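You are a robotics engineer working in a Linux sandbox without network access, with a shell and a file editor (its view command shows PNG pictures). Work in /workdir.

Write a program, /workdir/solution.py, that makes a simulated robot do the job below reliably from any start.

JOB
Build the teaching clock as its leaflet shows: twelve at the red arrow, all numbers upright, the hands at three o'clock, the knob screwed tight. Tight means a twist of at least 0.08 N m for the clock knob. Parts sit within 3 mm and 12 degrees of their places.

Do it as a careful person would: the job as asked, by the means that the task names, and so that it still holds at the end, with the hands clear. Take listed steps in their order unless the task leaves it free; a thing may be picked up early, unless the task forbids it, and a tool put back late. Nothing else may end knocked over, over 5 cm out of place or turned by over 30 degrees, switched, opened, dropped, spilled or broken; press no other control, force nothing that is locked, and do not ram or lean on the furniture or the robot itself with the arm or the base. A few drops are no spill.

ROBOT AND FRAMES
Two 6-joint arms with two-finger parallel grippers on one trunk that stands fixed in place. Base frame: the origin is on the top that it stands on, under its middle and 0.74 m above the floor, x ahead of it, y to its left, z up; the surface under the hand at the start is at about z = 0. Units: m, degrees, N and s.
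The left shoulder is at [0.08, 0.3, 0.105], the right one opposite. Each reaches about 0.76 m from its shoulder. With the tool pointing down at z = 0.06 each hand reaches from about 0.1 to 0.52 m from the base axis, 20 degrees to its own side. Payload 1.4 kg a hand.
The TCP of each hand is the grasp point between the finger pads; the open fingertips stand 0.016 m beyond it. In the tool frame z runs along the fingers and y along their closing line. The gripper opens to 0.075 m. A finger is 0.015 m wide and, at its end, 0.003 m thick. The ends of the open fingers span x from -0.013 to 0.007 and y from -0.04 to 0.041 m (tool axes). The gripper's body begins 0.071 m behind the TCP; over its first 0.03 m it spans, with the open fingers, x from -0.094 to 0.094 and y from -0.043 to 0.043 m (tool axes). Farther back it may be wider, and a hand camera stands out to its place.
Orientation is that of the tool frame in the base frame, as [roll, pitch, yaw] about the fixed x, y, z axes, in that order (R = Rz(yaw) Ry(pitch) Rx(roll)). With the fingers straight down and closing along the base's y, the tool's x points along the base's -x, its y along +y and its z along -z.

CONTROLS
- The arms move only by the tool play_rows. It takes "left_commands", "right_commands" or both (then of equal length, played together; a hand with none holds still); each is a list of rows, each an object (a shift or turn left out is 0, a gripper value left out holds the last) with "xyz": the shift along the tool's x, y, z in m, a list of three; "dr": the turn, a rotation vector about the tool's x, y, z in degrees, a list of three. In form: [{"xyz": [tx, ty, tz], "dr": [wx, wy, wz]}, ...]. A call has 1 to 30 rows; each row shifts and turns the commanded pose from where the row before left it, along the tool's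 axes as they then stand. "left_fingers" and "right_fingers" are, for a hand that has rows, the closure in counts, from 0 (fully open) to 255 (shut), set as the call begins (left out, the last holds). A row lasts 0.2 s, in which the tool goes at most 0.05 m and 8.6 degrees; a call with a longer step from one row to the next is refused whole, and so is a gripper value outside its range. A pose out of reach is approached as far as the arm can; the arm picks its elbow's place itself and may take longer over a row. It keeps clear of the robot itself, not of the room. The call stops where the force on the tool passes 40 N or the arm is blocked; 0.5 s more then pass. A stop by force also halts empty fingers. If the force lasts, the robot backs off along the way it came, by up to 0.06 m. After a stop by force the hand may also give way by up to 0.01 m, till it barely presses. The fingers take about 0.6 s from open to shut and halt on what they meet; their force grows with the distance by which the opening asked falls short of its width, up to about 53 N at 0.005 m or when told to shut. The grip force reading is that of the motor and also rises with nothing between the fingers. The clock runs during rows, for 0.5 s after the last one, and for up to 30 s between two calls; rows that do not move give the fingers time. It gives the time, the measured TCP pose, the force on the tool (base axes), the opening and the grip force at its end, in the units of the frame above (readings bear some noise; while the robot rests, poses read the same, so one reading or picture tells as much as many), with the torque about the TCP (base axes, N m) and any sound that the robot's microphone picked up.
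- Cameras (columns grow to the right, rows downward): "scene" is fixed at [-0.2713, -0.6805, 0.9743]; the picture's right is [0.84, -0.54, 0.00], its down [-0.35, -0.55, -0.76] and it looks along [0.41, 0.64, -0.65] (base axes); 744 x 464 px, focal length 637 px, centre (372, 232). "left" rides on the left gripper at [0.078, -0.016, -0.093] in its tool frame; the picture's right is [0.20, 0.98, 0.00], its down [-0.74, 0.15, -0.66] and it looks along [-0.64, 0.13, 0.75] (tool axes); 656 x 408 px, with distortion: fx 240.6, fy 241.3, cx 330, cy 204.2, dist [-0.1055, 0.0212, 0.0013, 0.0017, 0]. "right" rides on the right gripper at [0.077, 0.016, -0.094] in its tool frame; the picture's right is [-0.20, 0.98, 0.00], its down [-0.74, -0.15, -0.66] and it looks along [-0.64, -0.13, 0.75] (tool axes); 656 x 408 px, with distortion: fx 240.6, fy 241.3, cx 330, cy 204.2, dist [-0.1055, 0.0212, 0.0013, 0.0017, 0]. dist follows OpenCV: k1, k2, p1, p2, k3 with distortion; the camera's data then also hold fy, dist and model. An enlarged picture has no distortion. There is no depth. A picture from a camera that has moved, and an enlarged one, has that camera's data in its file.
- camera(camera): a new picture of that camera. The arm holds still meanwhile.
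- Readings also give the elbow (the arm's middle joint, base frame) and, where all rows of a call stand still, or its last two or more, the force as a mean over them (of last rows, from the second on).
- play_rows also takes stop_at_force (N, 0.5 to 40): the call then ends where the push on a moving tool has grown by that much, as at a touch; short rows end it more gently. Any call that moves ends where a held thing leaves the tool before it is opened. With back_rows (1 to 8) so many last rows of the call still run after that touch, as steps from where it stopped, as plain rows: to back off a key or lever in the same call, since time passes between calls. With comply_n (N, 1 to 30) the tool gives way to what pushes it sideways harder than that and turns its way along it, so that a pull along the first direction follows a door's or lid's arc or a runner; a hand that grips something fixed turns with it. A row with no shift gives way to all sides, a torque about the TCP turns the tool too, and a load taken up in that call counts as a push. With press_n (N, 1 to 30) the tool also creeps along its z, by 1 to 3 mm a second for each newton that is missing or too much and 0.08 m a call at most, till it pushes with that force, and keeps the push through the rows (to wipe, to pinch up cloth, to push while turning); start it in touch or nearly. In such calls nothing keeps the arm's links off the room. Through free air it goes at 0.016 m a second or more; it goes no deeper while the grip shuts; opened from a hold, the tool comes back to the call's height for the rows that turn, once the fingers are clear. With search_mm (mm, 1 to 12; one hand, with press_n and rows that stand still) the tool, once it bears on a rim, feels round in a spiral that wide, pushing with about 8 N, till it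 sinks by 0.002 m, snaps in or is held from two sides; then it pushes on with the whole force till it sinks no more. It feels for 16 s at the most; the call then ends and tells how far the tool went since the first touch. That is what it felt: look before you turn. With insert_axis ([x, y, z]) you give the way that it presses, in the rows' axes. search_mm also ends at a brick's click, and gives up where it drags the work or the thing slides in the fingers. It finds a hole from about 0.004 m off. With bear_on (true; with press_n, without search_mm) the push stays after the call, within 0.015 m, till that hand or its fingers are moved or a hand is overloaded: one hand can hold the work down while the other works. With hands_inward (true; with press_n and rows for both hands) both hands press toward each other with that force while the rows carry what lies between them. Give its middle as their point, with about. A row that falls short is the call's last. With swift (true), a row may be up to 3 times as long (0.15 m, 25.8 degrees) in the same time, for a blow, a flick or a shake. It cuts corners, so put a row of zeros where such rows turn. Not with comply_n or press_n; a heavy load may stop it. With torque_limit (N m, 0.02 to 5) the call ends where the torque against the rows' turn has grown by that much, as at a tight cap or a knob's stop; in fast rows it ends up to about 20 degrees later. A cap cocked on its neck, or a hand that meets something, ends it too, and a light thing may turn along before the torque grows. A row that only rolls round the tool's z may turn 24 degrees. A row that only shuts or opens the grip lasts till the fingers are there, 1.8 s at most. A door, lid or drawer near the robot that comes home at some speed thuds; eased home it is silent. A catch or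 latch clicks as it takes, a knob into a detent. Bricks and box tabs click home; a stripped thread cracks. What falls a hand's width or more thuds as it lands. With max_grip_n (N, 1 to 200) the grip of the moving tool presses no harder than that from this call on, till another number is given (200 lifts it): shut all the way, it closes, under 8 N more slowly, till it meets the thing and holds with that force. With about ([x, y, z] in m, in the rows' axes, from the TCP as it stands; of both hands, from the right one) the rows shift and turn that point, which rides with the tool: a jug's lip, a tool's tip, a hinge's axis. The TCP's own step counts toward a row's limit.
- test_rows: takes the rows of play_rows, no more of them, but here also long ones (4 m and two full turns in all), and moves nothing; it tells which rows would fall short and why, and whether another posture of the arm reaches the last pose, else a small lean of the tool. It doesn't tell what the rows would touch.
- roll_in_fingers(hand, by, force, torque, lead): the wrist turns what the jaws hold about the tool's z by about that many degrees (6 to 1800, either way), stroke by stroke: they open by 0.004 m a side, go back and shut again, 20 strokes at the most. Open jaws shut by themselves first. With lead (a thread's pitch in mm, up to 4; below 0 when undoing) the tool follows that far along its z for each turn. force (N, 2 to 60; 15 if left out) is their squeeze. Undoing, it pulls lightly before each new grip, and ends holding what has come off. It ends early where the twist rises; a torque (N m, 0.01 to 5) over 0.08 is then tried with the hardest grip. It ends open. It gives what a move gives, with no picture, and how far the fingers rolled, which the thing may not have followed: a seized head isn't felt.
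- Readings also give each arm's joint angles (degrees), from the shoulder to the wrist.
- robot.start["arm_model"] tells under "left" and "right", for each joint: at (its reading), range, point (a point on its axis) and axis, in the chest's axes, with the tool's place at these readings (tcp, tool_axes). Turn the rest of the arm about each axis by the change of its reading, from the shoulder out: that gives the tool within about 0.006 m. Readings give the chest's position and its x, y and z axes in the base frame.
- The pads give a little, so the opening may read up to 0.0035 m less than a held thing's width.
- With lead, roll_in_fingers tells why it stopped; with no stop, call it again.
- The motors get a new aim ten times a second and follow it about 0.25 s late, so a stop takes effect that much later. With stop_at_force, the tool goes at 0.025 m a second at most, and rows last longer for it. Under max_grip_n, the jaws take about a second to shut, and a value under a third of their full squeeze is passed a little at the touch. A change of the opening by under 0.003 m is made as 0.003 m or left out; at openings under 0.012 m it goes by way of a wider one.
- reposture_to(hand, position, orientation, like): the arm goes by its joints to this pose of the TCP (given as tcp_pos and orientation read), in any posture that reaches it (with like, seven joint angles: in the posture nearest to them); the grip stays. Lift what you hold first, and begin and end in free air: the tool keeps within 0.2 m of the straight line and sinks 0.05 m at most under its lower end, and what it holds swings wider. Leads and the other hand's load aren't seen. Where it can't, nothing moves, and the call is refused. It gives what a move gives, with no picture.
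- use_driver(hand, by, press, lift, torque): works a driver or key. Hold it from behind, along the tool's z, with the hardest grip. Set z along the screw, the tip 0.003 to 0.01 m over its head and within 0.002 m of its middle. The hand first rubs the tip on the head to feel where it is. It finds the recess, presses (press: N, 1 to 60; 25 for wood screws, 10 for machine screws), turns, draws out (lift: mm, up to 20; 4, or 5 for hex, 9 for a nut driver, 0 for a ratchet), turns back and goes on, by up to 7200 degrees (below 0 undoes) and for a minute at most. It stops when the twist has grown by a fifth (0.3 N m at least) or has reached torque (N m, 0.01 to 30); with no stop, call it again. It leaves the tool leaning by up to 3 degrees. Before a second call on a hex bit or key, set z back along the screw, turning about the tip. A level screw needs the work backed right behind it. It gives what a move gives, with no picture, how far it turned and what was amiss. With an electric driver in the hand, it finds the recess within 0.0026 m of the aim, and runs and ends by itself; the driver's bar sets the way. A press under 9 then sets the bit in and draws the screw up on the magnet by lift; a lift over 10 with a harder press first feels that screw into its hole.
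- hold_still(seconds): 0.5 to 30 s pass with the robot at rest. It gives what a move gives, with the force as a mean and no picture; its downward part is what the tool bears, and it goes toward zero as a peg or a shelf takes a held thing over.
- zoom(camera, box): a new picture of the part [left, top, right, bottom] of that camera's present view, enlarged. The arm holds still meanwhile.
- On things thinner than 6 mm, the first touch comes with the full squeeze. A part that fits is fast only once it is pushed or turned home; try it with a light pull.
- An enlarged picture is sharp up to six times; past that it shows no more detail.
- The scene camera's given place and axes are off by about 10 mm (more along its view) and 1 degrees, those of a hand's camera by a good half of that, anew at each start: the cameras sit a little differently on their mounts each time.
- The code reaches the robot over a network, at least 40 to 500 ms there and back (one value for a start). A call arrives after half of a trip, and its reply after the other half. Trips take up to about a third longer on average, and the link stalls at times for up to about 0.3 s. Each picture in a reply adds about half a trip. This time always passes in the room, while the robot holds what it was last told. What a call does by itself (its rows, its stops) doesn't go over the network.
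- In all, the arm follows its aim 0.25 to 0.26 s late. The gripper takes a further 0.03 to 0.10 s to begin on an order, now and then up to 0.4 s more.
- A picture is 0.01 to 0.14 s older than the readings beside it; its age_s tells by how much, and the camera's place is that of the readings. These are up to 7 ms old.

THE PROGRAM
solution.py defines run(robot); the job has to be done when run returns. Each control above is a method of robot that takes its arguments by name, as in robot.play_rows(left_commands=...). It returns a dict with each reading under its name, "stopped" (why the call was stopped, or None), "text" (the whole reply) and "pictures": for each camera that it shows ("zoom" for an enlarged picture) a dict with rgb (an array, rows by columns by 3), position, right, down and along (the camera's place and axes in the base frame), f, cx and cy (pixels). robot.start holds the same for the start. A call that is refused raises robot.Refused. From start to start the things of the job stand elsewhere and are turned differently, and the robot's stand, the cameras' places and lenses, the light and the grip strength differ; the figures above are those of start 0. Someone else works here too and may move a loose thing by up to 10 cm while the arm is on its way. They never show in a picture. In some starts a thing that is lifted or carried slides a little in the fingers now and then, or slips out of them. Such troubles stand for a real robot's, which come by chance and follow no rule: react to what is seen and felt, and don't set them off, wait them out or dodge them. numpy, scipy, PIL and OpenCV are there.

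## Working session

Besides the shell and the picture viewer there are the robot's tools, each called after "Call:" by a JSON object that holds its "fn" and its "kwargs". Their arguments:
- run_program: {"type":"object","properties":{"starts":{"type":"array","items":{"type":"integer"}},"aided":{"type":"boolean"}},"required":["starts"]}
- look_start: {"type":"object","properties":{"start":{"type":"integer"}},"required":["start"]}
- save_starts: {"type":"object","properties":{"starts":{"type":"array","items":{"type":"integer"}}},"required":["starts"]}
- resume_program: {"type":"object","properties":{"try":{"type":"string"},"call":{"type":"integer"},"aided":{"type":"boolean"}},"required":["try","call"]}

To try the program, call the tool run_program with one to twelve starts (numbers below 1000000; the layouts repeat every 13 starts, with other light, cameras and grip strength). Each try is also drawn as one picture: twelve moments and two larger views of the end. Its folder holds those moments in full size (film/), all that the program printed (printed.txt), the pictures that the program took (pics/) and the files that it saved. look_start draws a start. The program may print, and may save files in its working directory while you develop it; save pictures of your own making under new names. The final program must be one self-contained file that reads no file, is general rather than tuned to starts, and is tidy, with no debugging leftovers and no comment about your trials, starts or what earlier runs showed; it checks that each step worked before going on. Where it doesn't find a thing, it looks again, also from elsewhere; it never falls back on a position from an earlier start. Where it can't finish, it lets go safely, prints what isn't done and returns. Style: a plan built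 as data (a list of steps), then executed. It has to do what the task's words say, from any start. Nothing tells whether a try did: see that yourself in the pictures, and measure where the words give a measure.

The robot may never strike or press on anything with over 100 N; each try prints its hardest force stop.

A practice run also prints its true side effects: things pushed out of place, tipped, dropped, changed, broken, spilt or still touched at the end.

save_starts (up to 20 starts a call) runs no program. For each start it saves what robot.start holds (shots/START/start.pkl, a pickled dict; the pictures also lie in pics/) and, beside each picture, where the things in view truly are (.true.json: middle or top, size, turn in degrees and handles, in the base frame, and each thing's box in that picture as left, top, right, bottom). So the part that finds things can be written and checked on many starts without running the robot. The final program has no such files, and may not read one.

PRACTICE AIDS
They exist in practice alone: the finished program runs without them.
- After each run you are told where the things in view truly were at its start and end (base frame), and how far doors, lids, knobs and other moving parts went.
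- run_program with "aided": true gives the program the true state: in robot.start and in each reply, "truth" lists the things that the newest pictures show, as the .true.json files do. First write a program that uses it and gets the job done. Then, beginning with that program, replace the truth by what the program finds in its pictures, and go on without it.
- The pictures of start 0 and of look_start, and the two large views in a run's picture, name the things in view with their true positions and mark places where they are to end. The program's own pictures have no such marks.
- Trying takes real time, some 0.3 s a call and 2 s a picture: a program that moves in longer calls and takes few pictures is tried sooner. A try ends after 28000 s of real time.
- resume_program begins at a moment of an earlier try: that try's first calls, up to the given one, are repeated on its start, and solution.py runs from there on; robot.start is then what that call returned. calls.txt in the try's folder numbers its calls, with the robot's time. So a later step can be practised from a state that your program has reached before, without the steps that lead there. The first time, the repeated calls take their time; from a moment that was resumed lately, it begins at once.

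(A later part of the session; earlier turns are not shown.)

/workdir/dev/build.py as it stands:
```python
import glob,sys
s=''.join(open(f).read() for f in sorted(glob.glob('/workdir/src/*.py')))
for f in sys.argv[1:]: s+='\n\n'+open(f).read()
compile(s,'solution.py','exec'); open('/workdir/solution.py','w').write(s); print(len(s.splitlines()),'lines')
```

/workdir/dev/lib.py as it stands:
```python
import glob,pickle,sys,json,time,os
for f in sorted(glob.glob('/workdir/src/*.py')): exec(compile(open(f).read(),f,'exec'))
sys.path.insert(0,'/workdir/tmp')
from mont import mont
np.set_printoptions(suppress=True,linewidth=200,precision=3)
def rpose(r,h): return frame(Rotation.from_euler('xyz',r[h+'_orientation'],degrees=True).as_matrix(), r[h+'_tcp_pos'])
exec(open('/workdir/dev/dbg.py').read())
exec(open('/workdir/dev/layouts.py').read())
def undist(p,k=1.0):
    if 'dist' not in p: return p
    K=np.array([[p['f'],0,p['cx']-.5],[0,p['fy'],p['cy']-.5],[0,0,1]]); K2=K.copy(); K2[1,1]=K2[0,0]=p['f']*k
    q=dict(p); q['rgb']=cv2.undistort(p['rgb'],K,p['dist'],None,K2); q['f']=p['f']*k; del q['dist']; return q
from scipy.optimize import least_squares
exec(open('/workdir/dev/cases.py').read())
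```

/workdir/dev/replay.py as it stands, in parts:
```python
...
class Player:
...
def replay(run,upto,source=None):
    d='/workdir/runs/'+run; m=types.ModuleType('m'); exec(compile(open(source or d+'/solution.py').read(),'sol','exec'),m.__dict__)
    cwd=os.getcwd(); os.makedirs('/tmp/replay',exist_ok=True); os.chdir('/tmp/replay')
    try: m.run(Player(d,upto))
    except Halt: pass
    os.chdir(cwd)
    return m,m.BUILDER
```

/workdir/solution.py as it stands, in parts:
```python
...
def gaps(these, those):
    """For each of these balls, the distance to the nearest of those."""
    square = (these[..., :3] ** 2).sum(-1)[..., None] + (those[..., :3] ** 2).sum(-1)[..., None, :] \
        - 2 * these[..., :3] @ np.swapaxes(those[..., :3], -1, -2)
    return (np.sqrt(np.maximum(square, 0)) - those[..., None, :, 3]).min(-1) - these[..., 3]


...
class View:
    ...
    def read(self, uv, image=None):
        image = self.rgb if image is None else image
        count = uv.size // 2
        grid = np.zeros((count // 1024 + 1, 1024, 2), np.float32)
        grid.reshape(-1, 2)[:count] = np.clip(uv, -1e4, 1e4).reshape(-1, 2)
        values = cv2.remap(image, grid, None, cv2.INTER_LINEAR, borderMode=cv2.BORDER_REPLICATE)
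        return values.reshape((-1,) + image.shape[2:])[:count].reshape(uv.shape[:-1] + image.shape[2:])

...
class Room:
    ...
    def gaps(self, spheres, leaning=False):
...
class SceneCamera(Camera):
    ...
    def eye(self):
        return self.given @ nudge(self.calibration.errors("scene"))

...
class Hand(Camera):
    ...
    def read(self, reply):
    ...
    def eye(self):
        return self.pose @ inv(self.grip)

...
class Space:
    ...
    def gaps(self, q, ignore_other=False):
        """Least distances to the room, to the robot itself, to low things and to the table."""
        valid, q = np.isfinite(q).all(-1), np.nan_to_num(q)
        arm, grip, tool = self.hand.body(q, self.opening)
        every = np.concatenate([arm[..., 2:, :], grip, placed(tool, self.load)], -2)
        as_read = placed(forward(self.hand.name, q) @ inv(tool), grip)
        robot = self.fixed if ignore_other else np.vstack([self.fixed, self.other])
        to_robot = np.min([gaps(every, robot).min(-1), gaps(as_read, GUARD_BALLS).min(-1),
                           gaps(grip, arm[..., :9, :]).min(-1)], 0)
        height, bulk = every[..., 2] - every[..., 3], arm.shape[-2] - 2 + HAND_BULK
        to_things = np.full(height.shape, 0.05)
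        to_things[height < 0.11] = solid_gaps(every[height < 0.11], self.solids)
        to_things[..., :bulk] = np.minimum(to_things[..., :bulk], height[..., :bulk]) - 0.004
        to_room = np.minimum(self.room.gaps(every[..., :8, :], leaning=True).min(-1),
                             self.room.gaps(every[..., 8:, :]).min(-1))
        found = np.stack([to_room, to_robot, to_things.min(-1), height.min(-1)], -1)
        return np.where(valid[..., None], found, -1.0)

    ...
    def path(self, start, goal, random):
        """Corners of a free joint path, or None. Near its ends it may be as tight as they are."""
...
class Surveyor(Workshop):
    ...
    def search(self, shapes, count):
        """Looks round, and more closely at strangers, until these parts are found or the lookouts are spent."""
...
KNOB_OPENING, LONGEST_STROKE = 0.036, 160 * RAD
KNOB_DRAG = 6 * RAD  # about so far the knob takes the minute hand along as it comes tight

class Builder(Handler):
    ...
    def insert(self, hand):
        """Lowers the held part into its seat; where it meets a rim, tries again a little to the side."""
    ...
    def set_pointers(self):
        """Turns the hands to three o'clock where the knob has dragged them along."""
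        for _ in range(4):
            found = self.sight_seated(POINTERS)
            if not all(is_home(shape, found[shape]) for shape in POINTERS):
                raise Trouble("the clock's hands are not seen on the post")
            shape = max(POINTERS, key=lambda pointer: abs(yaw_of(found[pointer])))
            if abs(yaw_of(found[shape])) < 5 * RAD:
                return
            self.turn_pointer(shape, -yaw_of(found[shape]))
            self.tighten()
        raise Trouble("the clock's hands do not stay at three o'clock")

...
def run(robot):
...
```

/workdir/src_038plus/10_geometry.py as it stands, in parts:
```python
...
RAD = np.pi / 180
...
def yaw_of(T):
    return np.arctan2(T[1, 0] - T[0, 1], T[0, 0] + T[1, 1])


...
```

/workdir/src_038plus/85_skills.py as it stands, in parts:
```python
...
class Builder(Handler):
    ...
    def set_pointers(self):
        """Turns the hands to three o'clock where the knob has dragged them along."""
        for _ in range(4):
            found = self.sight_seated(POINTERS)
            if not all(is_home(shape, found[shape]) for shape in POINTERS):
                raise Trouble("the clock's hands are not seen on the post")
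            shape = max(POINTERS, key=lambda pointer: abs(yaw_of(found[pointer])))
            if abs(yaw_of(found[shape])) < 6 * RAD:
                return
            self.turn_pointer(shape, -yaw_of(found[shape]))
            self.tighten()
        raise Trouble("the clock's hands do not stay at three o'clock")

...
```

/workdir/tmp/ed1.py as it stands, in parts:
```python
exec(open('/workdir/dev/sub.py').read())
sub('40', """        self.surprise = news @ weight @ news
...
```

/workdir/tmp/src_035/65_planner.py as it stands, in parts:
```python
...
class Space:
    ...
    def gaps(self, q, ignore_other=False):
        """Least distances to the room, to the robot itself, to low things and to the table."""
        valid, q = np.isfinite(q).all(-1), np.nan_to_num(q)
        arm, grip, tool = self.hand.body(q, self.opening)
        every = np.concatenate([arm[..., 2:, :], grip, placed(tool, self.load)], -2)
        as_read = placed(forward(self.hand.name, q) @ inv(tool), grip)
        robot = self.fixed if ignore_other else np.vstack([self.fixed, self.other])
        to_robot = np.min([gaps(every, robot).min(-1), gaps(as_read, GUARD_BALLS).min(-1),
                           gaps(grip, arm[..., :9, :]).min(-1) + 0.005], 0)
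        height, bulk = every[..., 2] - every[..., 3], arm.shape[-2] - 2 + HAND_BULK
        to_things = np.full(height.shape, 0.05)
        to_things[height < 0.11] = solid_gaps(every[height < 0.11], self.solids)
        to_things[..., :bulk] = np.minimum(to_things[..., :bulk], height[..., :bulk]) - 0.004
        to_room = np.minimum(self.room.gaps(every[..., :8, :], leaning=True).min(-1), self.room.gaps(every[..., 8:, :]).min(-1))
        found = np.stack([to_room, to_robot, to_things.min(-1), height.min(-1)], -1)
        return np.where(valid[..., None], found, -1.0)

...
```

```bash
cd /workdir && python - <<'EOF'
s=open('src/10_geometry.py').read()
if not s.startswith('"""'):
    s='''"""Builds the teaching clock: twelve number blocks, the hour and minute hands, and the knob.

The board is the measure of all things here. Pictures of it tell where the hands truly are; each part is
found by its colour, outline and number, taken in a grip that suits its seat, and led into the seat by eye.
The plan is the list of steps in make_plan, at the end.
"""
'''+s
    s=s.replace("The board is the measure of all things here. Pictures of it tell where the hands truly are; each part is\nfound by its colour, outline and number, taken in a grip that suits its seat, and led into the seat by eye.","Pictures of the board tell where the robot's hands truly are. Each part is found by its colour, outline and\nnumber, taken in a grip that suits its seat, and led into the seat by eye.")
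    open('src/10_geometry.py','w').write(s)
EOF
python dev/build.py && python - <<'EOF'
import ast,re,collections
s=open('/workdir/solution.py').read(); t=ast.parse(s)
defs=set()
for n in ast.walk(t):
    if isinstance(n,(ast.FunctionDef,ast.ClassDef)): defs.add(n.name)
    if isinstance(n,ast.Attribute) and isinstance(n.ctx,ast.Store): defs.add(n.attr)
for n in t.body:
    if isinstance(n,ast.Assign):
        for x in ast.walk(n.targets[0]):
            if isinstance(x,ast.Name): defs.add(x.id)
loads=collections.Counter()
for n in ast.walk(t):
    if isinstance(n,ast.Name) and isinstance(n.ctx,ast.Load): loads[n.id]+=1
    if isinstance(n,ast.Attribute) and isinstance(n.ctx,ast.Load): loads[n.attr]+=1
print('unused:',[d for d in defs if not loads[d] and not d.startswith('__')])
# unused locals / params
for f in ast.walk(t):
    if isinstance(f,ast.FunctionDef):
        st={x.id for x in ast.walk(f) if isinstance(x,ast.Name) and isinstance(x.ctx,ast.Store)}|{a.arg for a in f.args.args}
        ld={x.id for x in ast.walk(f) if isinstance(x,ast.Name) and isinstance(x.ctx,ast.Load)}
        u=st-ld-{'_','self'}
        if u: print(f.name,u)
print([l for l in s.splitlines() if re.search(r'\b(start \d|trial|run 0|debug|open\(|pickle|truth)',l)])
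EOF
cat > tmp/equiv.py <<'EOF'
import sys,types,os,time; sys.path.insert(0,'/workdir/dev')
from replay import *
s=open('/workdir/solution.py').read()
s=s.replace("gaps(grip, arm[..., :9, :]).min(-1)]","gaps(grip, arm[..., :9, :]).min(-1) + 0.005]").replace("KNOB_DRAG = 6 * RAD","KNOB_DRAG = 0").replace("abs(yaw_of(found[shape])) < 5 * RAD","abs(yaw_of(found[shape])) < 6 * RAD")
m=types.ModuleType('m'); exec(compile(s,'sol','exec'),m.__dict__)
p=Player('/workdir/runs/'+sys.argv[1],10**6); t=time.time()
try: m.run(p)
finally: print(sys.argv[1],'calls',p.n,'of',len(p.log),round(time.time()-t),'s')
EOF
diff <(sed -n '/def gaps(self, q/,/return np.where/p' runs/038_start58/solution.py) <(sed -n '/def gaps(self, q/,/return np.where/p' solution.py); nproc; for r in runs/038_*; do echo $r $(wc -l < $r/calls.txt) $(grep -c "push\|turn_pointer" $r/trace.txt); done
```

```text
2931 lines
unused: []
model {'reach'}
anchor_pose {'view'}
[]
9c9
<                            gaps(grip, arm[..., :9, :]).min(-1) + 0.005], 0)
---
>                            gaps(grip, arm[..., :9, :]).min(-1)], 0)
14c14,15
<         to_room = np.minimum(self.room.gaps(every[..., :8, :], leaning=True).min(-1), self.room.gaps(every[..., 8:, :]).min(-1))
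---
>         to_room = np.minimum(self.room.gaps(every[..., :8, :], leaning=True).min(-1),
>                              self.room.gaps(every[..., 8:, :]).min(-1))
2
runs/038_start54 505 0
runs/038_start56 789 24
runs/038_start58 502 1
runs/038_start59 513 0
runs/038_start60 534 0
runs/038_start62 521 2
runs/038_start63 499 0
runs/038_start64 521 0
```

```bash
cd /workdir && (OMP_NUM_THREADS=1 OPENBLAS_NUM_THREADS=1 timeout 550 python tmp/equiv.py 038_start56 2>&1 | tail -5 &  OMP_NUM_THREADS=1 OPENBLAS_NUM_THREADS=1 timeout 550 python tmp/equiv.py 038_start62 2>&1 | tail -5 & wait)
```

```text
038_start62 calls 521 of 521 61 s
038_start56 calls 789 of 789 155 s
```

Call:
{"fn": "run_program", "kwargs": {"starts": [65,66,67,71,72]}}

```text
start 65: the program ran to its end; ended at 981 s after 554 calls; force stops 0; side effects: none; picture: runs/039_start65/film.png
truly, at the start (base frame, m): clock board middle [0.305, 0.127, 0.025], turned -93.0 degrees; number one block middle [0.469, -0.209, 0.013], turned 0.0 degrees; number two block middle [0.133, 0.547, 0.013], turned -51.0 degrees; number three block middle [0.309, -0.056, 0.013], turned 125.0 degrees; number four block middle [0.387, 0.418, 0.013], turned -154.0 degrees; number five block middle [0.155, -0.052, 0.013], turned 23.0 degrees; number six block middle [0.284, -0.121, 0.013], turned -107.0 degrees; number seven block middle [0.14, 0.257, 0.013], turned -173.0 degrees; number eight block middle [0.061, 0.101, 0.013], turned -133.0 degrees; number nine block middle [0.347, 0.33, 0.013], turned 145.0 degrees; number ten block middle [0.154, -0.137, 0.013], turned 4.0 degrees; number twelve block middle [0.239, 0.614, 0.013], turned 82.0 degrees; minute hand middle [0.332, -0.255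, 0.005], turned -132.0 degrees; clock knob middle [0.303, 0.56, 0.008], turned 8.0 degrees; long wall middle [0.257, -0.36, 0.041], turned -90.0 degrees; long divider middle [0.215, -0.36, 0.041], turned -90.0 degrees
truly, at the end (base frame, m): clock board middle [0.304, 0.127, 0.025], turned -93.0 degrees; number one block middle [0.382, 0.074, 0.022], turned -93.0 degrees; number two block middle [0.346, 0.041, 0.022], turned -92.0 degrees; number three block middle [0.298, 0.031, 0.022], turned -93.0 degrees; number four block middle [0.251, 0.047, 0.022], turned -93.0 degrees; number five block middle [0.219, 0.084, 0.022], turned -94.0 degrees; number six block middle [0.209, 0.133, 0.022], turned -93.0 degrees; number seven block middle [0.224, 0.179, 0.022], turned -92.0 degrees; number eight block middle [0.261, 0.212, 0.022], turned -94.0 degrees; number nine block middle [0.31, 0.221, 0.022], turned -94.0 degrees; number ten block middle [0.356, 0.207, 0.022], turned -93.0 degrees; number eleven block middle [0.389, 0.169, 0.022], turned -93.0 degrees; number twelve block middle [0.398, 0.122, 0.022], turned -93.0 degrees; hour hand middle [0.303, 0.111, 0.024], turned 177.0 degrees; minute hand middle [0.331, 0.126, 0.033], turned -92.0 degrees; clock knob middle [0.304, 0.127, 0.048], turned -87.0 degrees

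start 66: the program ran to its end; ended at 729 s after 472 calls; force stops 0; side effects: none; picture: runs/039_start66/film.png
truly, at the start (base frame, m): clock board middle [0.373, 0.177, 0.025], turned -92.0 degrees; number one block middle [0.072, -0.101, 0.013], turned -115.0 degrees; number two block middle [0.103, 0.185, 0.013], turned 179.0 degrees; number three block middle [0.43, -0.168, 0.013], turned -129.0 degrees; number four block middle [0.193, 0.573, 0.013], turned 125.0 degrees; number five block middle [0.167, -0.028, 0.013], turned -91.0 degrees; number six block middle [0.351, -0.006, 0.013], turned -11.0 degrees; number seven block middle [0.362, 0.621, 0.013], turned -97.0 degrees; number eight block middle [0.127, 0.063, 0.013], turned 167.0 degrees; number nine block middle [0.378, 0.384, 0.013], turned -2.0 degrees; number ten block middle [0.433, -0.018, 0.013], turned 142.0 degrees; number eleven block middle [0.203, 0.425, 0.013], turned -78.0 degrees; number twelve block middle [0.173, 0.489, 0.013], turned 24.0 degrees; hour hand middle [0.135, 0.418, 0.005], turned -153.0 degrees; minute hand middle [0.27, -0.136, 0.005], turned -64.0 degrees; clock knob middle [0.325, 0.497, 0.008], turned 32.0 degrees
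truly, at the end (base frame, m): clock board middle [0.373, 0.177, 0.025], turned -92.0 degrees; number one block middle [0.454, 0.127, 0.022], turned -92.0 degrees; number two block middle [0.417, 0.093, 0.022], turned -91.0 degrees; number three block middle [0.369, 0.082, 0.022], turned -92.0 degrees; number four block middle [0.322, 0.097, 0.022], turned -92.0 degrees; number five block middle [0.289, 0.133, 0.022], turned -92.0 degrees; number six block middle [0.278, 0.181, 0.022], turned -92.0 degrees; number seven block middle [0.292, 0.228, 0.022], turned -91.0 degrees; number eight block middle [0.328, 0.26, 0.022], turned -92.0 degrees; number nine block middle [0.376, 0.273, 0.022], turned -93.0 degrees; number ten block middle [0.423, 0.258, 0.022], turned -92.0 degrees; number eleven block middle [0.457, 0.222, 0.022], turned -92.0 degrees; number twelve block middle [0.467, 0.174, 0.022], turned -92.0 degrees; hour hand middle [0.372, 0.161, 0.024], turned 178.0 degrees; minute hand middle [0.4, 0.176, 0.033], turned -93.0 degrees; clock knob middle [0.373, 0.177, 0.048], turned -75.0 degrees

start 67: the program ran to its end; ended at 815 s after 491 calls; force stops 0; side effects: none; picture: runs/039_start67/film.png
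truly, at the start (base frame, m): clock board middle [0.375, 0.122, 0.025], turned -43.0 degrees; number one block middle [0.129, 0.023, 0.013], turned -34.0 degrees; number two block middle [0.682, 0.292, 0.013], turned -35.0 degrees; number three block middle [0.139, -0.175, 0.013], turned -47.0 degrees; number four block middle [0.345, 0.35, 0.013], turned -9.0 degrees; number five block middle [0.183, -0.004, 0.013], turned 45.0 degrees; number six block middle [0.146, -0.051, 0.013], turned 158.0 degrees; number seven block middle [0.578, 0.229, 0.013], turned 27.0 degrees; number eight block middle [0.265, -0.05, 0.013], turned 81.0 degrees; number nine block middle [0.469, 0.355, 0.013], turned 163.0 degrees; number ten block middle [0.27, 0.31, 0.013], turned -11.0 degrees; number eleven block middle [0.437, 0.297, 0.013], turned -64.0 degrees; number twelve block middle [0.504, 0.464, 0.013], turned -112.0 degrees; hour hand middle [0.405, 0.487, 0.005], turned 150.0 degrees; minute hand middle [0.079, -0.08, 0.005], turned -131.0 degrees; clock knob middle [0.436, 0.419, 0.008], turned 113.0 degrees
truly, at the end (base frame, m): clock board middle [0.375, 0.122, 0.025], turned -43.0 degrees; number one block middle [0.466, 0.149, 0.022], turned -44.0 degrees; number two block middle [0.467, 0.1, 0.022], turned -43.0 degrees; number three block middle [0.444, 0.056, 0.022], turned -43.0 degrees; number four block middle [0.402, 0.031, 0.022], turned -43.0 degrees; number five block middle [0.353, 0.03, 0.022], turned -44.0 degrees; number six block middle [0.31, 0.052, 0.022], turned -43.0 degrees; number seven block middle [0.284, 0.095, 0.022], turned -43.0 degrees; number eight block middle [0.283, 0.144, 0.022], turned -43.0 degrees; number nine block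 middle [0.307, 0.187, 0.022], turned -43.0 degrees; number ten block middle [0.348, 0.213, 0.022], turned -43.0 degrees; number eleven block middle [0.396, 0.215, 0.022], turned -43.0 degrees; number twelve block middle [0.439, 0.191, 0.022], turned -43.0 degrees; hour hand middle [0.387, 0.111, 0.024], turned -133.0 degrees; minute hand middle [0.393, 0.142, 0.033], turned -41.0 degrees; clock knob middle [0.375, 0.122, 0.048], turned 13.0 degrees

start 71: the program ran to its end; ended at 715 s after 456 calls; force stops 0; side effects: none; picture: runs/039_start71/film.png
truly, at the start (base frame, m): clock board middle [0.35, 0.378, 0.025], turned -85.0 degrees; number one block middle [0.159, 0.265, 0.013], turned 91.0 degrees; number two block middle [0.116, 0.462, 0.013], turned 119.0 degrees; number three block middle [0.445, 0.133, 0.013], turned 28.0 degrees; number four block middle [0.072, 0.669, 0.013], turned 93.0 degrees; number five block middle [0.137, 0.071, 0.013], turned 77.0 degrees; number six block middle [0.323, 0.199, 0.013], turned 158.0 degrees; number seven block middle [0.264, 0.709, 0.013], turned 99.0 degrees; number eight block middle [0.258, 0.162, 0.013], turned -145.0 degrees; number nine block middle [0.446, 0.658, 0.013], turned -173.0 degrees; number ten block middle [0.152, 0.36, 0.013], turned 116.0 degrees; number eleven block middle [0.188, 0.802, 0.013], turned 104.0 degrees; number twelve block middle [0.271, 0.636, 0.013], turned 151.0 degrees; hour hand middle [0.194, 0.564, 0.005], turned 168.0 degrees; minute hand middle [0.288, 0.063, 0.005], turned -59.0 degrees; clock knob middle [0.296, 0.551, 0.008], turned -7.0 degrees
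truly, at the end (base frame, m): clock board middle [0.35, 0.378, 0.025], turned -85.0 degrees; number one block middle [0.435, 0.338, 0.022], turned -86.0 degrees; number two block middle [0.405, 0.3, 0.022], turned -84.0 degrees; number three block middle [0.357, 0.284, 0.022], turned -85.0 degrees; number four block middle [0.31, 0.293, 0.022], turned -85.0 degrees; number five block middle [0.272, 0.324, 0.022], turned -85.0 degrees; number six block middle [0.255, 0.37, 0.022], turned -85.0 degrees; number seven block middle [0.264, 0.418, 0.022], turned -86.0 degrees; number eight block middle [0.295, 0.457, 0.022], turned -84.0 degrees; number nine block middle [0.343, 0.473, 0.022], turned -86.0 degrees; number ten block middle [0.39, 0.464, 0.022], turned -84.0 degrees; number eleven block middle [0.428, 0.433, 0.022], turned -84.0 degrees; number twelve block middle [0.445, 0.387, 0.022], turned -85.0 degrees; hour hand middle [0.352, 0.362, 0.024], turned -175.0 degrees; minute hand middle [0.377, 0.382, 0.033], turned -84.0 degrees; clock knob middle [0.35, 0.378, 0.048], turned -69.0 degrees

start 72: the program ran to its end; ended at 1382 s after 813 calls; force stops 0; side effects: none; picture: runs/039_start72/film.png
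truly, at the start (base frame, m): clock board middle [0.307, 0.156, 0.025], turned -136.0 degrees; number one block middle [0.017, 0.129, 0.013], turned 156.0 degrees; number two block middle [0.458, 0.397, 0.013], turned 61.0 degrees; number three block middle [0.045, -0.125, 0.013], turned -103.0 degrees; number four block middle [0.615, 0.379, 0.013], turned -74.0 degrees; number five block middle [-0.049, 0.079, 0.013], turned 160.0 degrees; number six block middle [0.131, 0.221, 0.013], turned 56.0 degrees; number eight block middle [0.208, -0.008, 0.013], turned -5.0 degrees; number nine block middle [0.312, 0.582, 0.013], turned 33.0 degrees; number ten block middle [0.153, 0.063, 0.013], turned -170.0 degrees; number eleven block middle [0.47, 0.288, 0.013], turned 22.0 degrees; number twelve block middle [0.185, 0.376, 0.013], turned 135.0 degrees; hour hand middle [0.235, 0.501, 0.005], turned 90.0 degrees; minute hand middle [0.099, -0.046, 0.005], turned -125.0 degrees; clock knob middle [0.343, 0.358, 0.008], turned 168.0 degrees; teaching clock leaflet middle [0.59, 0.057, 0.133], turned -133.0 degrees
truly, at the end (base frame, m): clock board middle [0.309, 0.157, 0.025], turned -139.0 degrees; number one block middle [0.328, 0.064, 0.022], turned -140.0 degrees; number two block middle [0.279, 0.068, 0.022], turned -138.0 degrees; number three block middle [0.238, 0.095, 0.022], turned -139.0 degrees; number four block middle [0.216, 0.139, 0.022], turned -140.0 degrees; number five block middle [0.22, 0.188, 0.022], turned -139.0 degrees; number six block middle [0.247, 0.229, 0.022], turned -139.0 degrees; number seven block middle [0.292, 0.25, 0.022], turned -139.0 degrees; number eight block middle [0.326, -0.075, 0.014], turned 65.0 degrees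; number nine block middle [0.381, 0.22, 0.022], turned -139.0 degrees; number ten block middle [0.402, 0.175, 0.022], turned -139.0 degrees; number eleven block middle [0.399, 0.126, 0.022], turned -138.0 degrees; number twelve block middle [0.372, 0.085, 0.022], turned -139.0 degrees; hour hand middle [0.297, 0.146, 0.024], turned 131.0 degrees; minute hand middle [0.327, 0.137, 0.033], turned -141.0 degrees; clock knob middle [0.309, 0.157, 0.048], turned 62.0 degrees
Not done: put the block 8 in its place (the left arm does not get there: out of reach)
```

View /workdir/runs/039_start72/film.png

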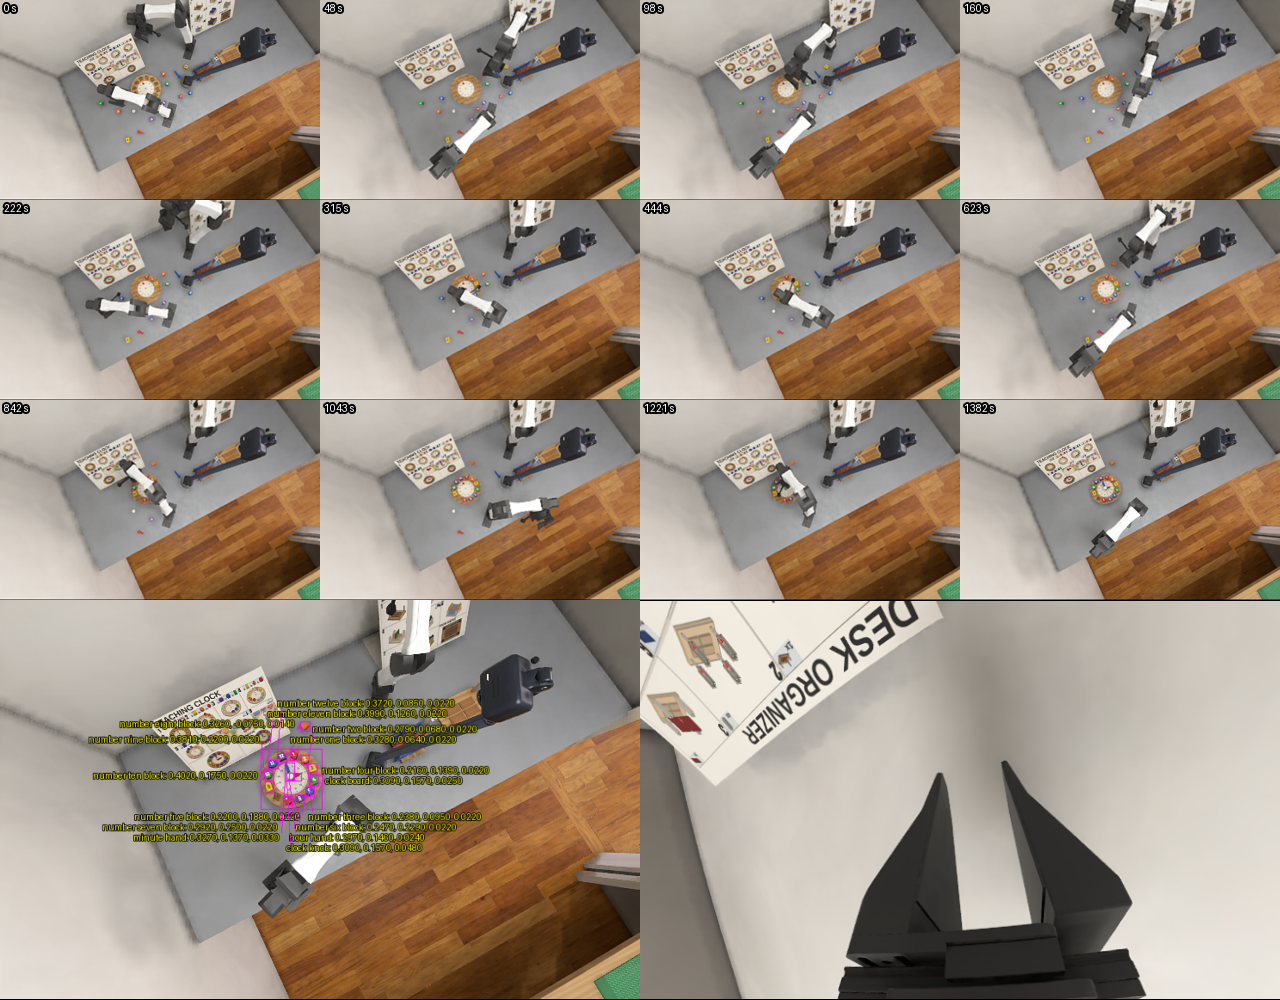

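```bash
cd /workdir && ls runs/039_start72 && ls runs/039_start72/pics | wc -l && ls runs/039_start72/pics | head -8 && head -c 1500 runs/039_start72/calls.txt; echo; cat runs/039_start72/printed.txt; cat tmp/show.py
```

```text
calls.txt
film
film.png
pics
printed.txt
solution.py
610
000_left.json
000_left.png
000_right.json
000_right.png
000_scene.json
000_scene.png
001_zoom.json
001_zoom.png
1 0.4 s zoom
2 0.6 s zoom
3 0.9 s zoom
4 2.9 s play_rows
5 4.8 s play_rows
6 5.0 s zoom
7 5.5 s zoom
8 5.8 s zoom
9 9.1 s play_rows
10 12.2 s play_rows
11 12.4 s zoom
12 12.7 s zoom
13 20.1 s play_rows
14 20.3 s zoom
15 21.0 s zoom
16 22.0 s zoom
17 24.1 s play_rows
18 24.3 s zoom
19 24.9 s zoom
20 31.4 s play_rows
21 31.6 s zoom
22 31.9 s zoom
23 34.7 s play_rows
24 34.9 s zoom
25 37.1 s play_rows
26 37.3 s zoom
27 41.3 s play_rows
28 48.0 s play_rows
29 49.6 s play_rows
30 49.8 s zoom
31 50.5 s zoom
32 51.4 s zoom
33 58.6 s play_rows
34 59.5 s play_rows
35 59.6 s zoom
36 60.8 s zoom
37 67.7 s play_rows
38 67.9 s zoom
39 68.2 s zoom
40 74.4 s play_rows
41 74.6 s zoom
42 76.9 s play_rows
43 77.1 s zoom
44 77.9 s zoom
45 78.3 s zoom
46 78.8 s zoom
47 79.2 s zoom
48 85.3 s play_rows
49 85.5 s zoom
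50 86.0 s zoom
51 86.4 s zoom
52 86.9 s zoom
53 87.3 s zoom
54 87.6 s zoom
55 87.9 s zoom
56 88.2 s zoom
57 89.0 s zoom
58 89.4 s zoom
59 89.9 s zoom
60 90.3 s zoom
61 90.7 s zoom
62 91.2 s zoom
63 91.6 s zoom
64 97.8 s play_rows
65 98.0 s zoom
66 98.3 s zoom
67 99.0 s test_rows
68 101.2 s play_rows
69 102.7 s play_rows
70 102.9 s zoom
71 104.4 s play_rows
72 104.6 s zoom
73 106.0 s play_rows
74 107.7 s play_rows
75 107.9 s zoom
76 109.2 s play_rows
77 112.3 s play_rows
78 112.5 s zoom
79 114.3 s play_rows
80 114.5 s zoom
81 116.9 s play_rows
82 117.0 s zoom
83 118.6 s play_rows
84 119.9 s play_rows
85 120.1 s zoom
86 126.4 s play_rows
87 129.1 s play_rows
88 130.6 s play_rows
89 130.
Not done: put the block 8 in its place (the left arm does not get there: out of reach)
import sys
exec(open('/workdir/dev/lib.py').read())
run=sys.argv[1]; ns=list(map(int,sys.argv[2:])); cs=load_cases(run); fs=[]
for n in ns:
    for c in cs:
        if c['n']==n and c['file'] not in fs: fs.append(c['file'])
mont([cv2.resize(cv2.imread(f),(492,306)) for f in fs],min(3,len(fs)),'/workdir/tmp/a.png')
```

```bash
cd /workdir && cat runs/039_start72/pics/001_zoom.json | head -c 600; echo; cat > tmp/sheet.py <<'EOF'
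import sys,glob,os,cv2,numpy as np,json
run,a,b=sys.argv[1],float(sys.argv[2]),float(sys.argv[3]); step=int(sys.argv[4]) if len(sys.argv)>4 else 1
d='/workdir/runs/'+run
calls=[l.split() for l in open(d+'/calls.txt')]; z=[c for c in calls if c[3]=='zoom']
pics=sorted(glob.glob(d+'/pics/*_zoom.png'),key=lambda f:int(os.path.basename(f).split('_')[0]))
sel=[(c,f) for c,f in zip(z,pics) if a<=float(c[1])<=b][::step]
print(len(sel)); ims=[]
for c,f in sel[:48]:
    im=cv2.resize(cv2.imread(f),(246,153),interpolation=cv2.INTER_AREA); cv2.putText(im,f'{c[0]} {c[1]}s',(3,14),0,0.5,(0,0,0),3); cv2.putText(im,f'{c[0]} {c[1]}s',(3,14),0,0.5,(0,255,255),1); ims.append(im)
while len(ims)%6: ims.append(np.zeros_like(ims[0]))
cv2.imwrite('/workdir/tmp/a.png',np.vstack([np.hstack(ims[i:i+6]) for i in range(0,len(ims),6)]))
EOF
python tmp/sheet.py 039_start72 480 830 2; sed -n 40,100p dev/rec.py
```

```text
{"position": [0.1186, 0.3768, 1.1337], "right": [-0.9476, -0.3195, 0.0], "down": [-0.3159, 0.9368, -0.1506], "along": [0.0481, -0.1427, -0.9886], "f": 321.9, "cx": 372.0, "cy": 232.0, "age_s": 0.032}
41
        if m is not None: say(name,*m)
        return r
    setattr(cls,name,g)
def terr(s,T):
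    t=REC.truth.get(s)
    if not t: return 'no truth'
    return 'err',(apply(T,s.middle)-t['centre'])*1000,'yaw',round(wrap(yaw_of(T)-t['yaw']*RAD)/RAD),'tilt',round(tilt_of(T)/RAD),t.get('tilt')
spy(Surveyor,'see_board',lambda r,w,v,*a:(v.camera.name,None) if not r else (v.camera.name,'sup',r.support,r.count,'surprise',w.calibration.surprise,'board',w.calibration.errors('board')*[1000,1000,1/RAD]))
spy(Surveyor,'see_load',lambda r,w,v,h,*a,**k:(None,) if not r else ('sup',r.support,'held',step_of(h.load[1]@frame(turn(1,np.pi)))*MM,'open',h.opening*1000))
spy(Surveyor,'see_part',lambda r,w,v,s,*a:None if r else (s.name,'LOST'))
spy(Surveyor,'note',lambda r,w,s,T:(s.name,*terr(s,T)))
spy(Surveyor,'identify',lambda r,w,v,*a,**k:(v.camera.name,'missing',[s.name for s in SHAPES if s not in w.loose and s not in w.seated],'strangers',[(c,np.round(p[:2]*100).tolist()) for c,p in w.strangers]) if k.get('enlarge',True) else None)
spy(Surveyor,'learn_fingers',lambda r,w,h:(h.name,r,step_of(h.mount@h.grip)*MM) if not h.calibrated else None)
spy(Surveyor,'see_seated',lambda r,w,v,s,b:(s.name,None if r is None else step_of(r)*MM))
spy(Workshop,'look',lambda r,w,c:(c.name,))
spy(Builder,'sight_seat',lambda r,w,h,*a:(None,) if r is None else (step_of(inv(h.load[0].seat)@r)*MM,'F',h.force))
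spy(Builder,'plan_strokes',lambda r,w:(r[0].name,180-tilt_of(r[1])/RAD,r[2]/RAD,r[3]/RAD))
spy(Builder,'orbit',lambda r,w,h,s,a,*x,**k:(a/RAD,k,h.reply[h.name+'_wrist_torque']))
spy(Hand,'glide',lambda r,h,P,*a,**k:(h.name,'miss',(h.pose[:3,3]-P[-1][:3,3])*1000,rotvec(h.pose[:3,:3]@P[-1][:3,:3].T)/RAD,'F',h.force))
spy(Hand,'follow',lambda r,h,c,*a,**k:(h.name,len(c),'q',np.round(h.q/RAD),'miss',(h.pose[:3,3]-h.real(c[-1])[:3,3])*1000))

def keep(kind,v,**k):
    REC.cases.append(dict(kind=kind,n=REC.n,zoom=v.zoom,pose=v.pose,hidden=cv2.imencode('.png',v.hidden)[1],balance=v.camera.balance,camera=v.camera.name,**k))
def before(cls,name,do):
    f=getattr(cls,name)
    def g(*a,**k):
        do(*a,**k); return f(*a,**k)
    setattr(cls,name,g)
spy(Camera,'snap',lambda r,*a:setattr(r,'zoom',REC.zooms-1))
before(Surveyor,'see_load',lambda w,v,h,sunk=0,fresh=False:keep('load',v,fresh=fresh,shape=h.load[0].name,tool=h.grip,held=h.load[1],sunk=sunk))
before(Surveyor,'see_part',lambda w,v,s:keep('part',v,shape=s.name,T=w.loose[s]))
before(Surveyor,'see_board',lambda w,v,*a:keep('board',v,T=w.board,seated=[s.name for s in w.seated]))
before(Surveyor,'see_seated',lambda w,v,s,b:keep('seated',v,shape=s.name,board=b and b.pose,seated=[s.name for s in w.seated]))
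before(Room,'take',lambda w,v:keep('look',v))
before(Handler,'pick',lambda w,h,s,g:say('PICK',s.name,h.name,'width',g.width*1000,'cost',g.cost))
before(Handler,'put_down',lambda w,h,*a:say('PUT DOWN',h.load[0].name))
before(Handler,'push',lambda w,h,s,k:say('PUSH',s.name,h.name,h.load and h.load[0].name,k.cost,k.direction*100,k.aside,np.round(h.solve(k.pose)/RAD)))
spy(Handler,'push',lambda r,w,h,s,k:(s.name,REC.truth.get(s,{}).get('centre'),REC.truth.get(s,{}).get('tilt')))
_recognise=recognise
def recognise(view,blob,shapes,level=0.0,fallen=()):
    r=_recognise(view,blob,shapes,level,fallen)
    keep('recognise',view,colour=blob.colour,middle=blob.middle,level=level,result=r and (r[0],r[1].name,r[2].pose),truth={getattr(k,'name',k):t for k,t in REC.truth.items()})
    say('recognise',blob.colour,blob.middle[:2]*100,r and (r[1].name,round(float(r[0]),2),round(float(r[2].support),2)))
    return r
_Trouble=Trouble
class Trouble(_Trouble):
    def __init__(s,t): super().__init__(t); say('TROUBLE',t); REC.troubles.append(f'{REC.n}:{t[:60]}')
_attempt=attempt
def attempt(b,step):
    global BUILDER; BUILDER=b
    if not(step.action.__name__=='seat' and step.arguments[0] in b.seated): say('STEP',step.title,'clock',max(h.reply['clock'] for h in b.hands),'cpu',time.process_time())
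    if STOP_AT and STOP_AT in step.title: raise StopIteration
    return _attempt(b,step)
STOP_AT=None
_run=run
def run(robot):
    global REC
    REC=Recorder(robot); REC.troubles=[]
    try: _run(REC)
    except StopIteration: finish(BUILDER)
    except Exception:
```

View /workdir/tmp/a.png

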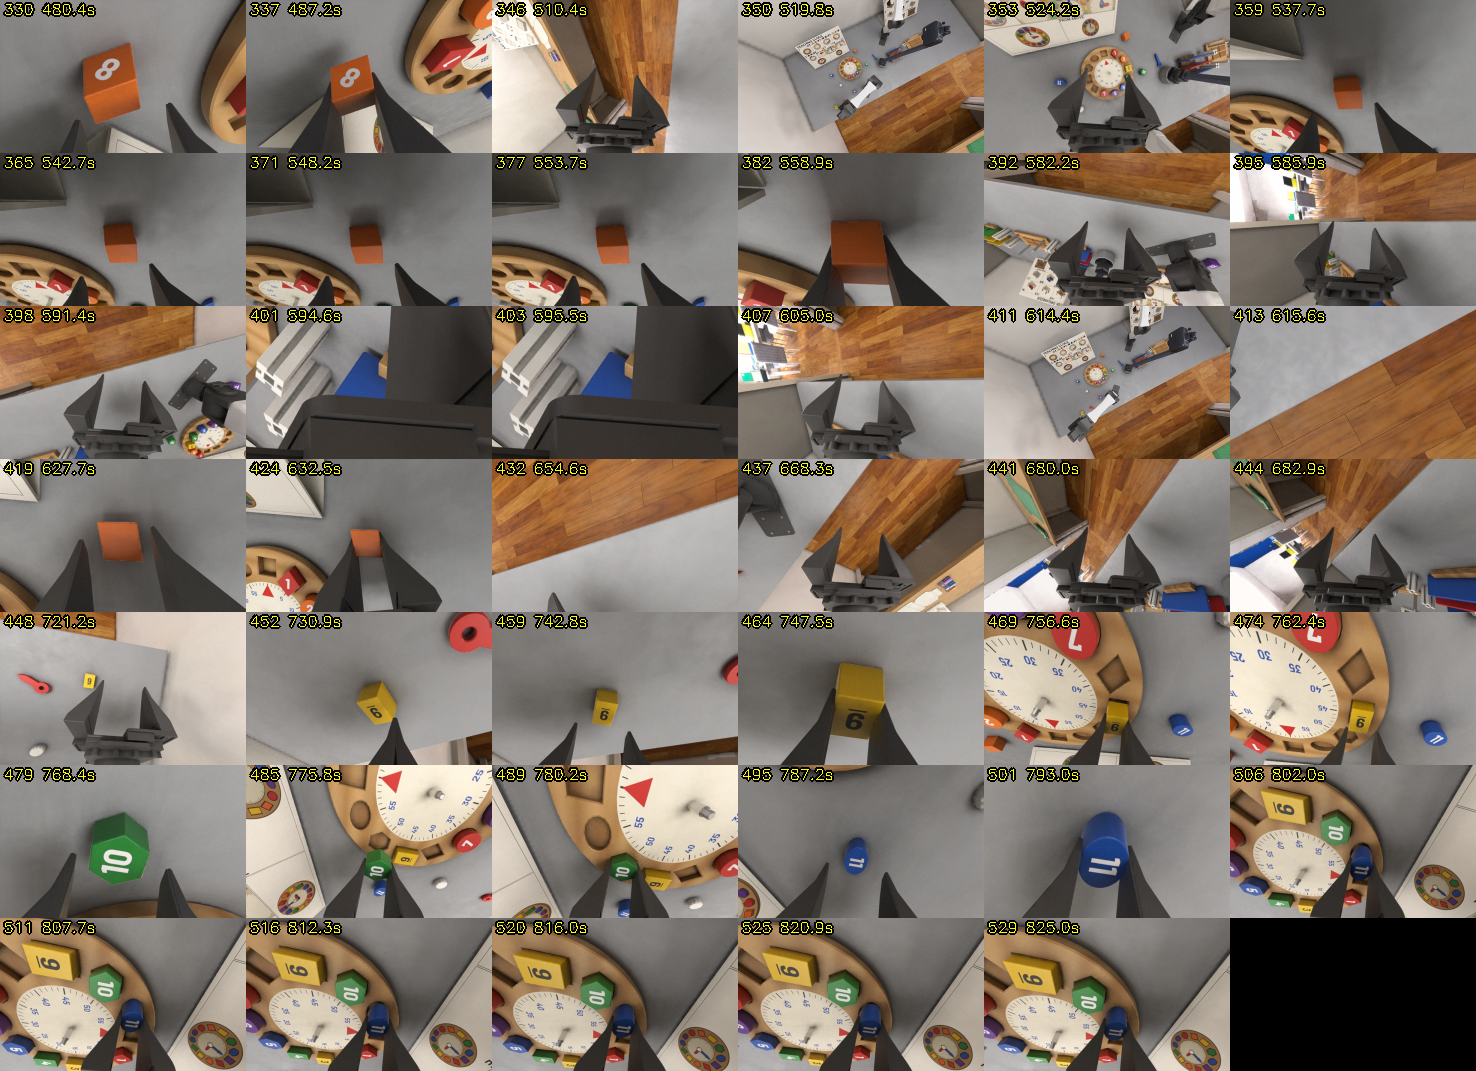

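```bash
cd /workdir && python tmp/sheet.py 039_start72 470 700 1; awk '$2>470 && $2<730 {printf "%s:%s:%s ", $1,$2,substr($4,1,4)}' runs/039_start72/calls.txt; grep -v "zoom$\|play_rows$\|test_rows$" runs/039_start72/calls.txt | head
```

```text
52
322:470.9:play 323:471.1:zoom 324:471.5:zoom 325:472.1:zoom 326:477.0:play 327:478.4:play 328:478.6:zoom 329:480.1:play 330:480.4:zoom 331:481.9:play 332:482.9:play 333:483.7:play 334:485.4:play 335:485.6:zoom 336:487.0:play 337:487.2:zoom 338:490.5:play 339:492.6:play 340:494.0:play 341:495.3:play 342:501.3:play 343:508.1:play 344:509.8:play 345:510.1:zoom 346:510.4:zoom 347:510.8:zoom 348:518.0:play 349:519.7:play 350:519.8:zoom 351:520.3:zoom 352:524.0:play 353:524.2:zoom 354:524.6:zoom 355:528.3:play 356:535.0:play 357:536.1:play 358:537.6:play 359:537.7:zoom 360:538.8:play 361:538.9:zoom 362:540.0:play 363:541.1:play 364:542.5:play 365:542.7:zoom 366:543.8:play 367:545.3:play 368:545.5:zoom 369:546.6:play 370:548.1:play 371:548.2:zoom 372:549.3:play 373:550.8:play 374:551.0:zoom 375:552.0:play 376:553.5:play 377:553.7:zoom 378:555.3:play 379:555.5:zoom 380:557.1:play 381:558.8:play 382:558.9:zoom 383:560.4:play 384:560.5:zoom 385:563.9:play 386:566.0:play 387:567.5:play 388:568.8:play 389:575.7:play 390:577.1:play 391:582.1:play 392:582.2:zoom 393:582.6:zoom 394:585.7:play 395:585.9:zoom 396:586.2:zoom 397:591.2:play 398:591.4:zoom 399:594.0:play 400:594.2:zoom 401:594.6:zoom 402:595.2:zoom 403:595.5:zoom 404:601.0:play 405:601.2:zoom 406:604.8:play 407:605.0:zoom 408:605.3:zoom 409:613.4:play 410:614.3:play 411:614.4:zoom 412:615.0:zoom 413:615.6:zoom 414:623.1:play 415:624.3:play 416:625.8:play 417:626.0:zoom 418:627.5:play 419:627.7:zoom 420:629.1:play 421:630.8:play 422:631.0:zoom 423:632.3:play 424:632.5:zoom 425:638.9:play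 426:641.0:play 427:642.5:play 428:643.8:play 429:647.8:play 430:654.1:play 431:654.3:zoom 432:654.6:zoom 433:661.7:play 434:662.6:play 435:662.8:zoom 436:668.1:play 437:668.3:zoom 438:672.7:play 439:672.9:zoom 440:679.8:play 441:680.0:zoom 442:680.4:zoom 443:682.7:play 444:682.9:zoom 445:683.3:zoom 446:720.0:play 447:721.0:play 448:721.2:zoom 449:721.5:zoom 450:726.3:play 
```

View /workdir/tmp/a.png

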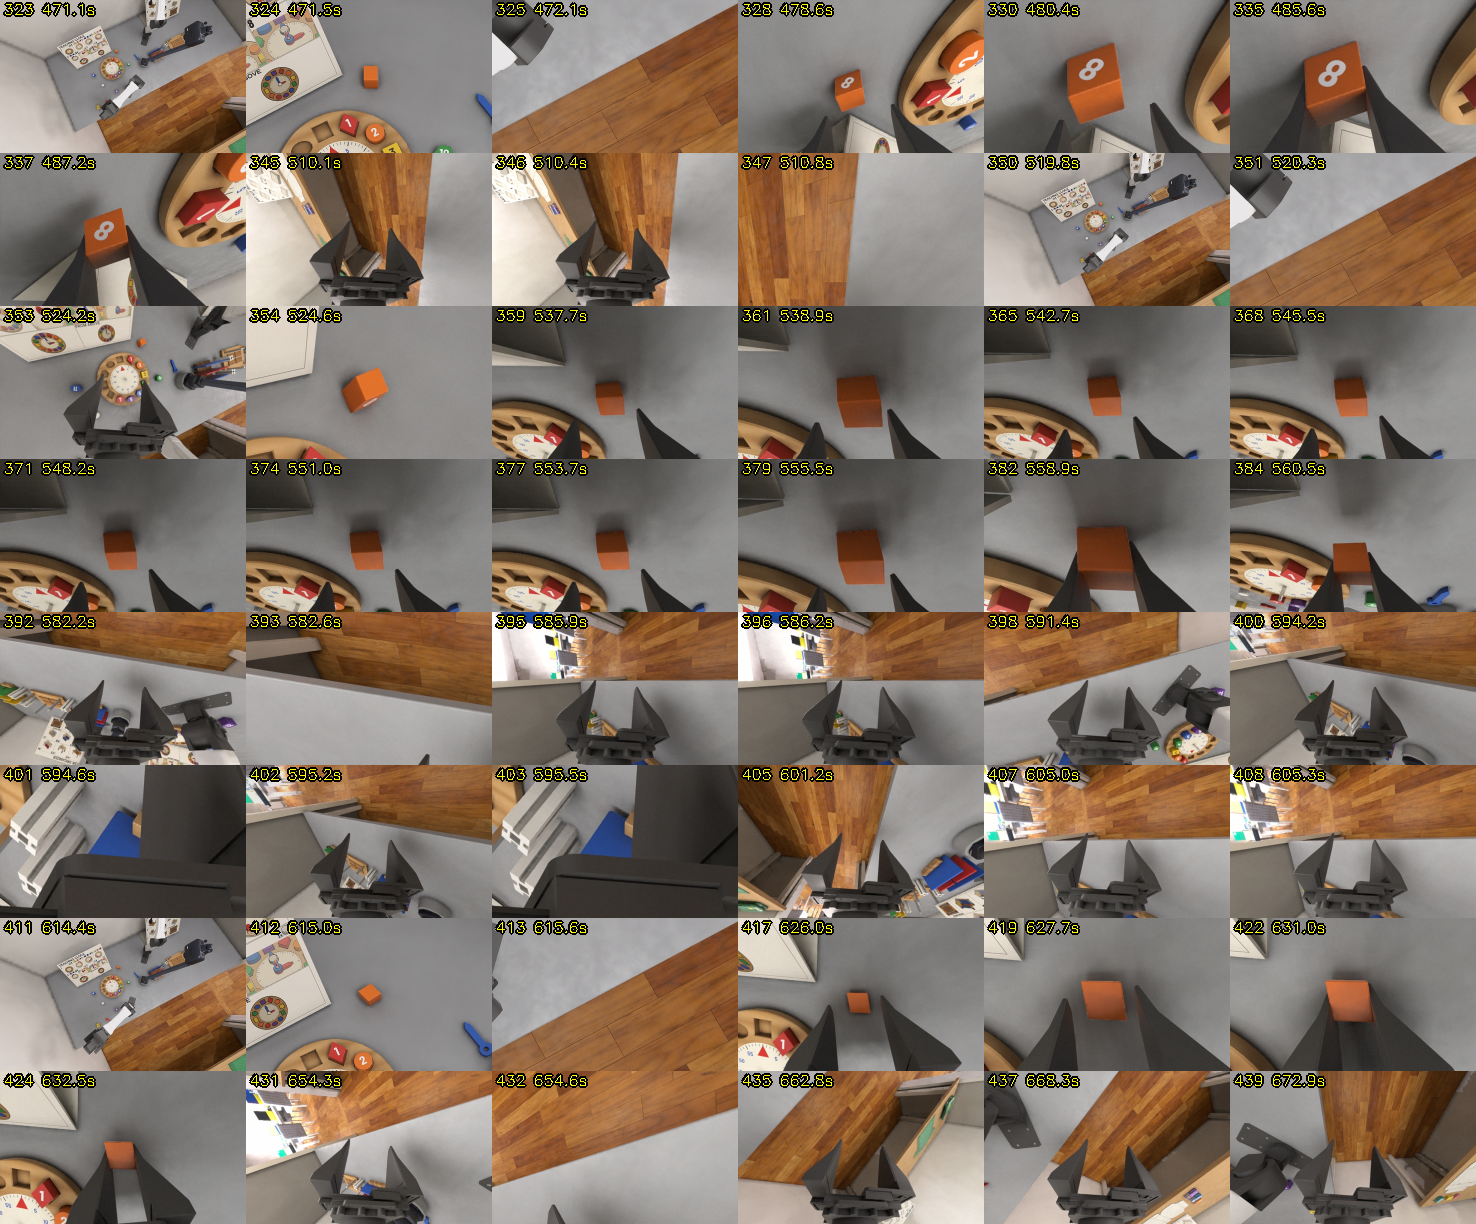

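```bash
cd /workdir && python tmp/sheet.py 039_start72 385 472 1; awk '$2>385 && $2<472 {printf "%s:%s:%s ", $1,$2,substr($4,1,4)}' runs/039_start72/calls.txt
```

```text
26
271:386.8:play 272:387.0:zoom 273:389.2:play 274:389.3:zoom 275:391.0:play 276:392.3:play 277:392.4:zoom 278:395.2:play 279:396.8:play 280:397.0:zoom 281:398.6:play 282:398.7:zoom 283:400.1:play 284:402.2:play 285:402.3:zoom 286:403.7:play 287:409.0:play 288:410.1:play 289:414.1:play 290:414.3:zoom 291:414.7:zoom 292:415.0:zoom 293:415.3:zoom 294:415.7:zoom 295:421.2:play 296:421.4:zoom 297:421.8:zoom 298:422.3:zoom 299:427.9:play 300:429.4:play 301:429.6:zoom 302:435.8:play 303:437.3:play 304:437.5:zoom 305:439.0:play 306:439.2:zoom 307:441.0:play 308:442.7:play 309:442.8:zoom 310:444.3:play 311:444.4:zoom 312:451.8:play 313:453.2:play 314:455.4:play 315:456.8:play 316:458.1:play 317:463.2:play 318:463.4:zoom 319:463.8:zoom 320:464.4:zoom 321:464.7:zoom 322:470.9:play 323:471.1:zoom 324:471.5:zoom 
```

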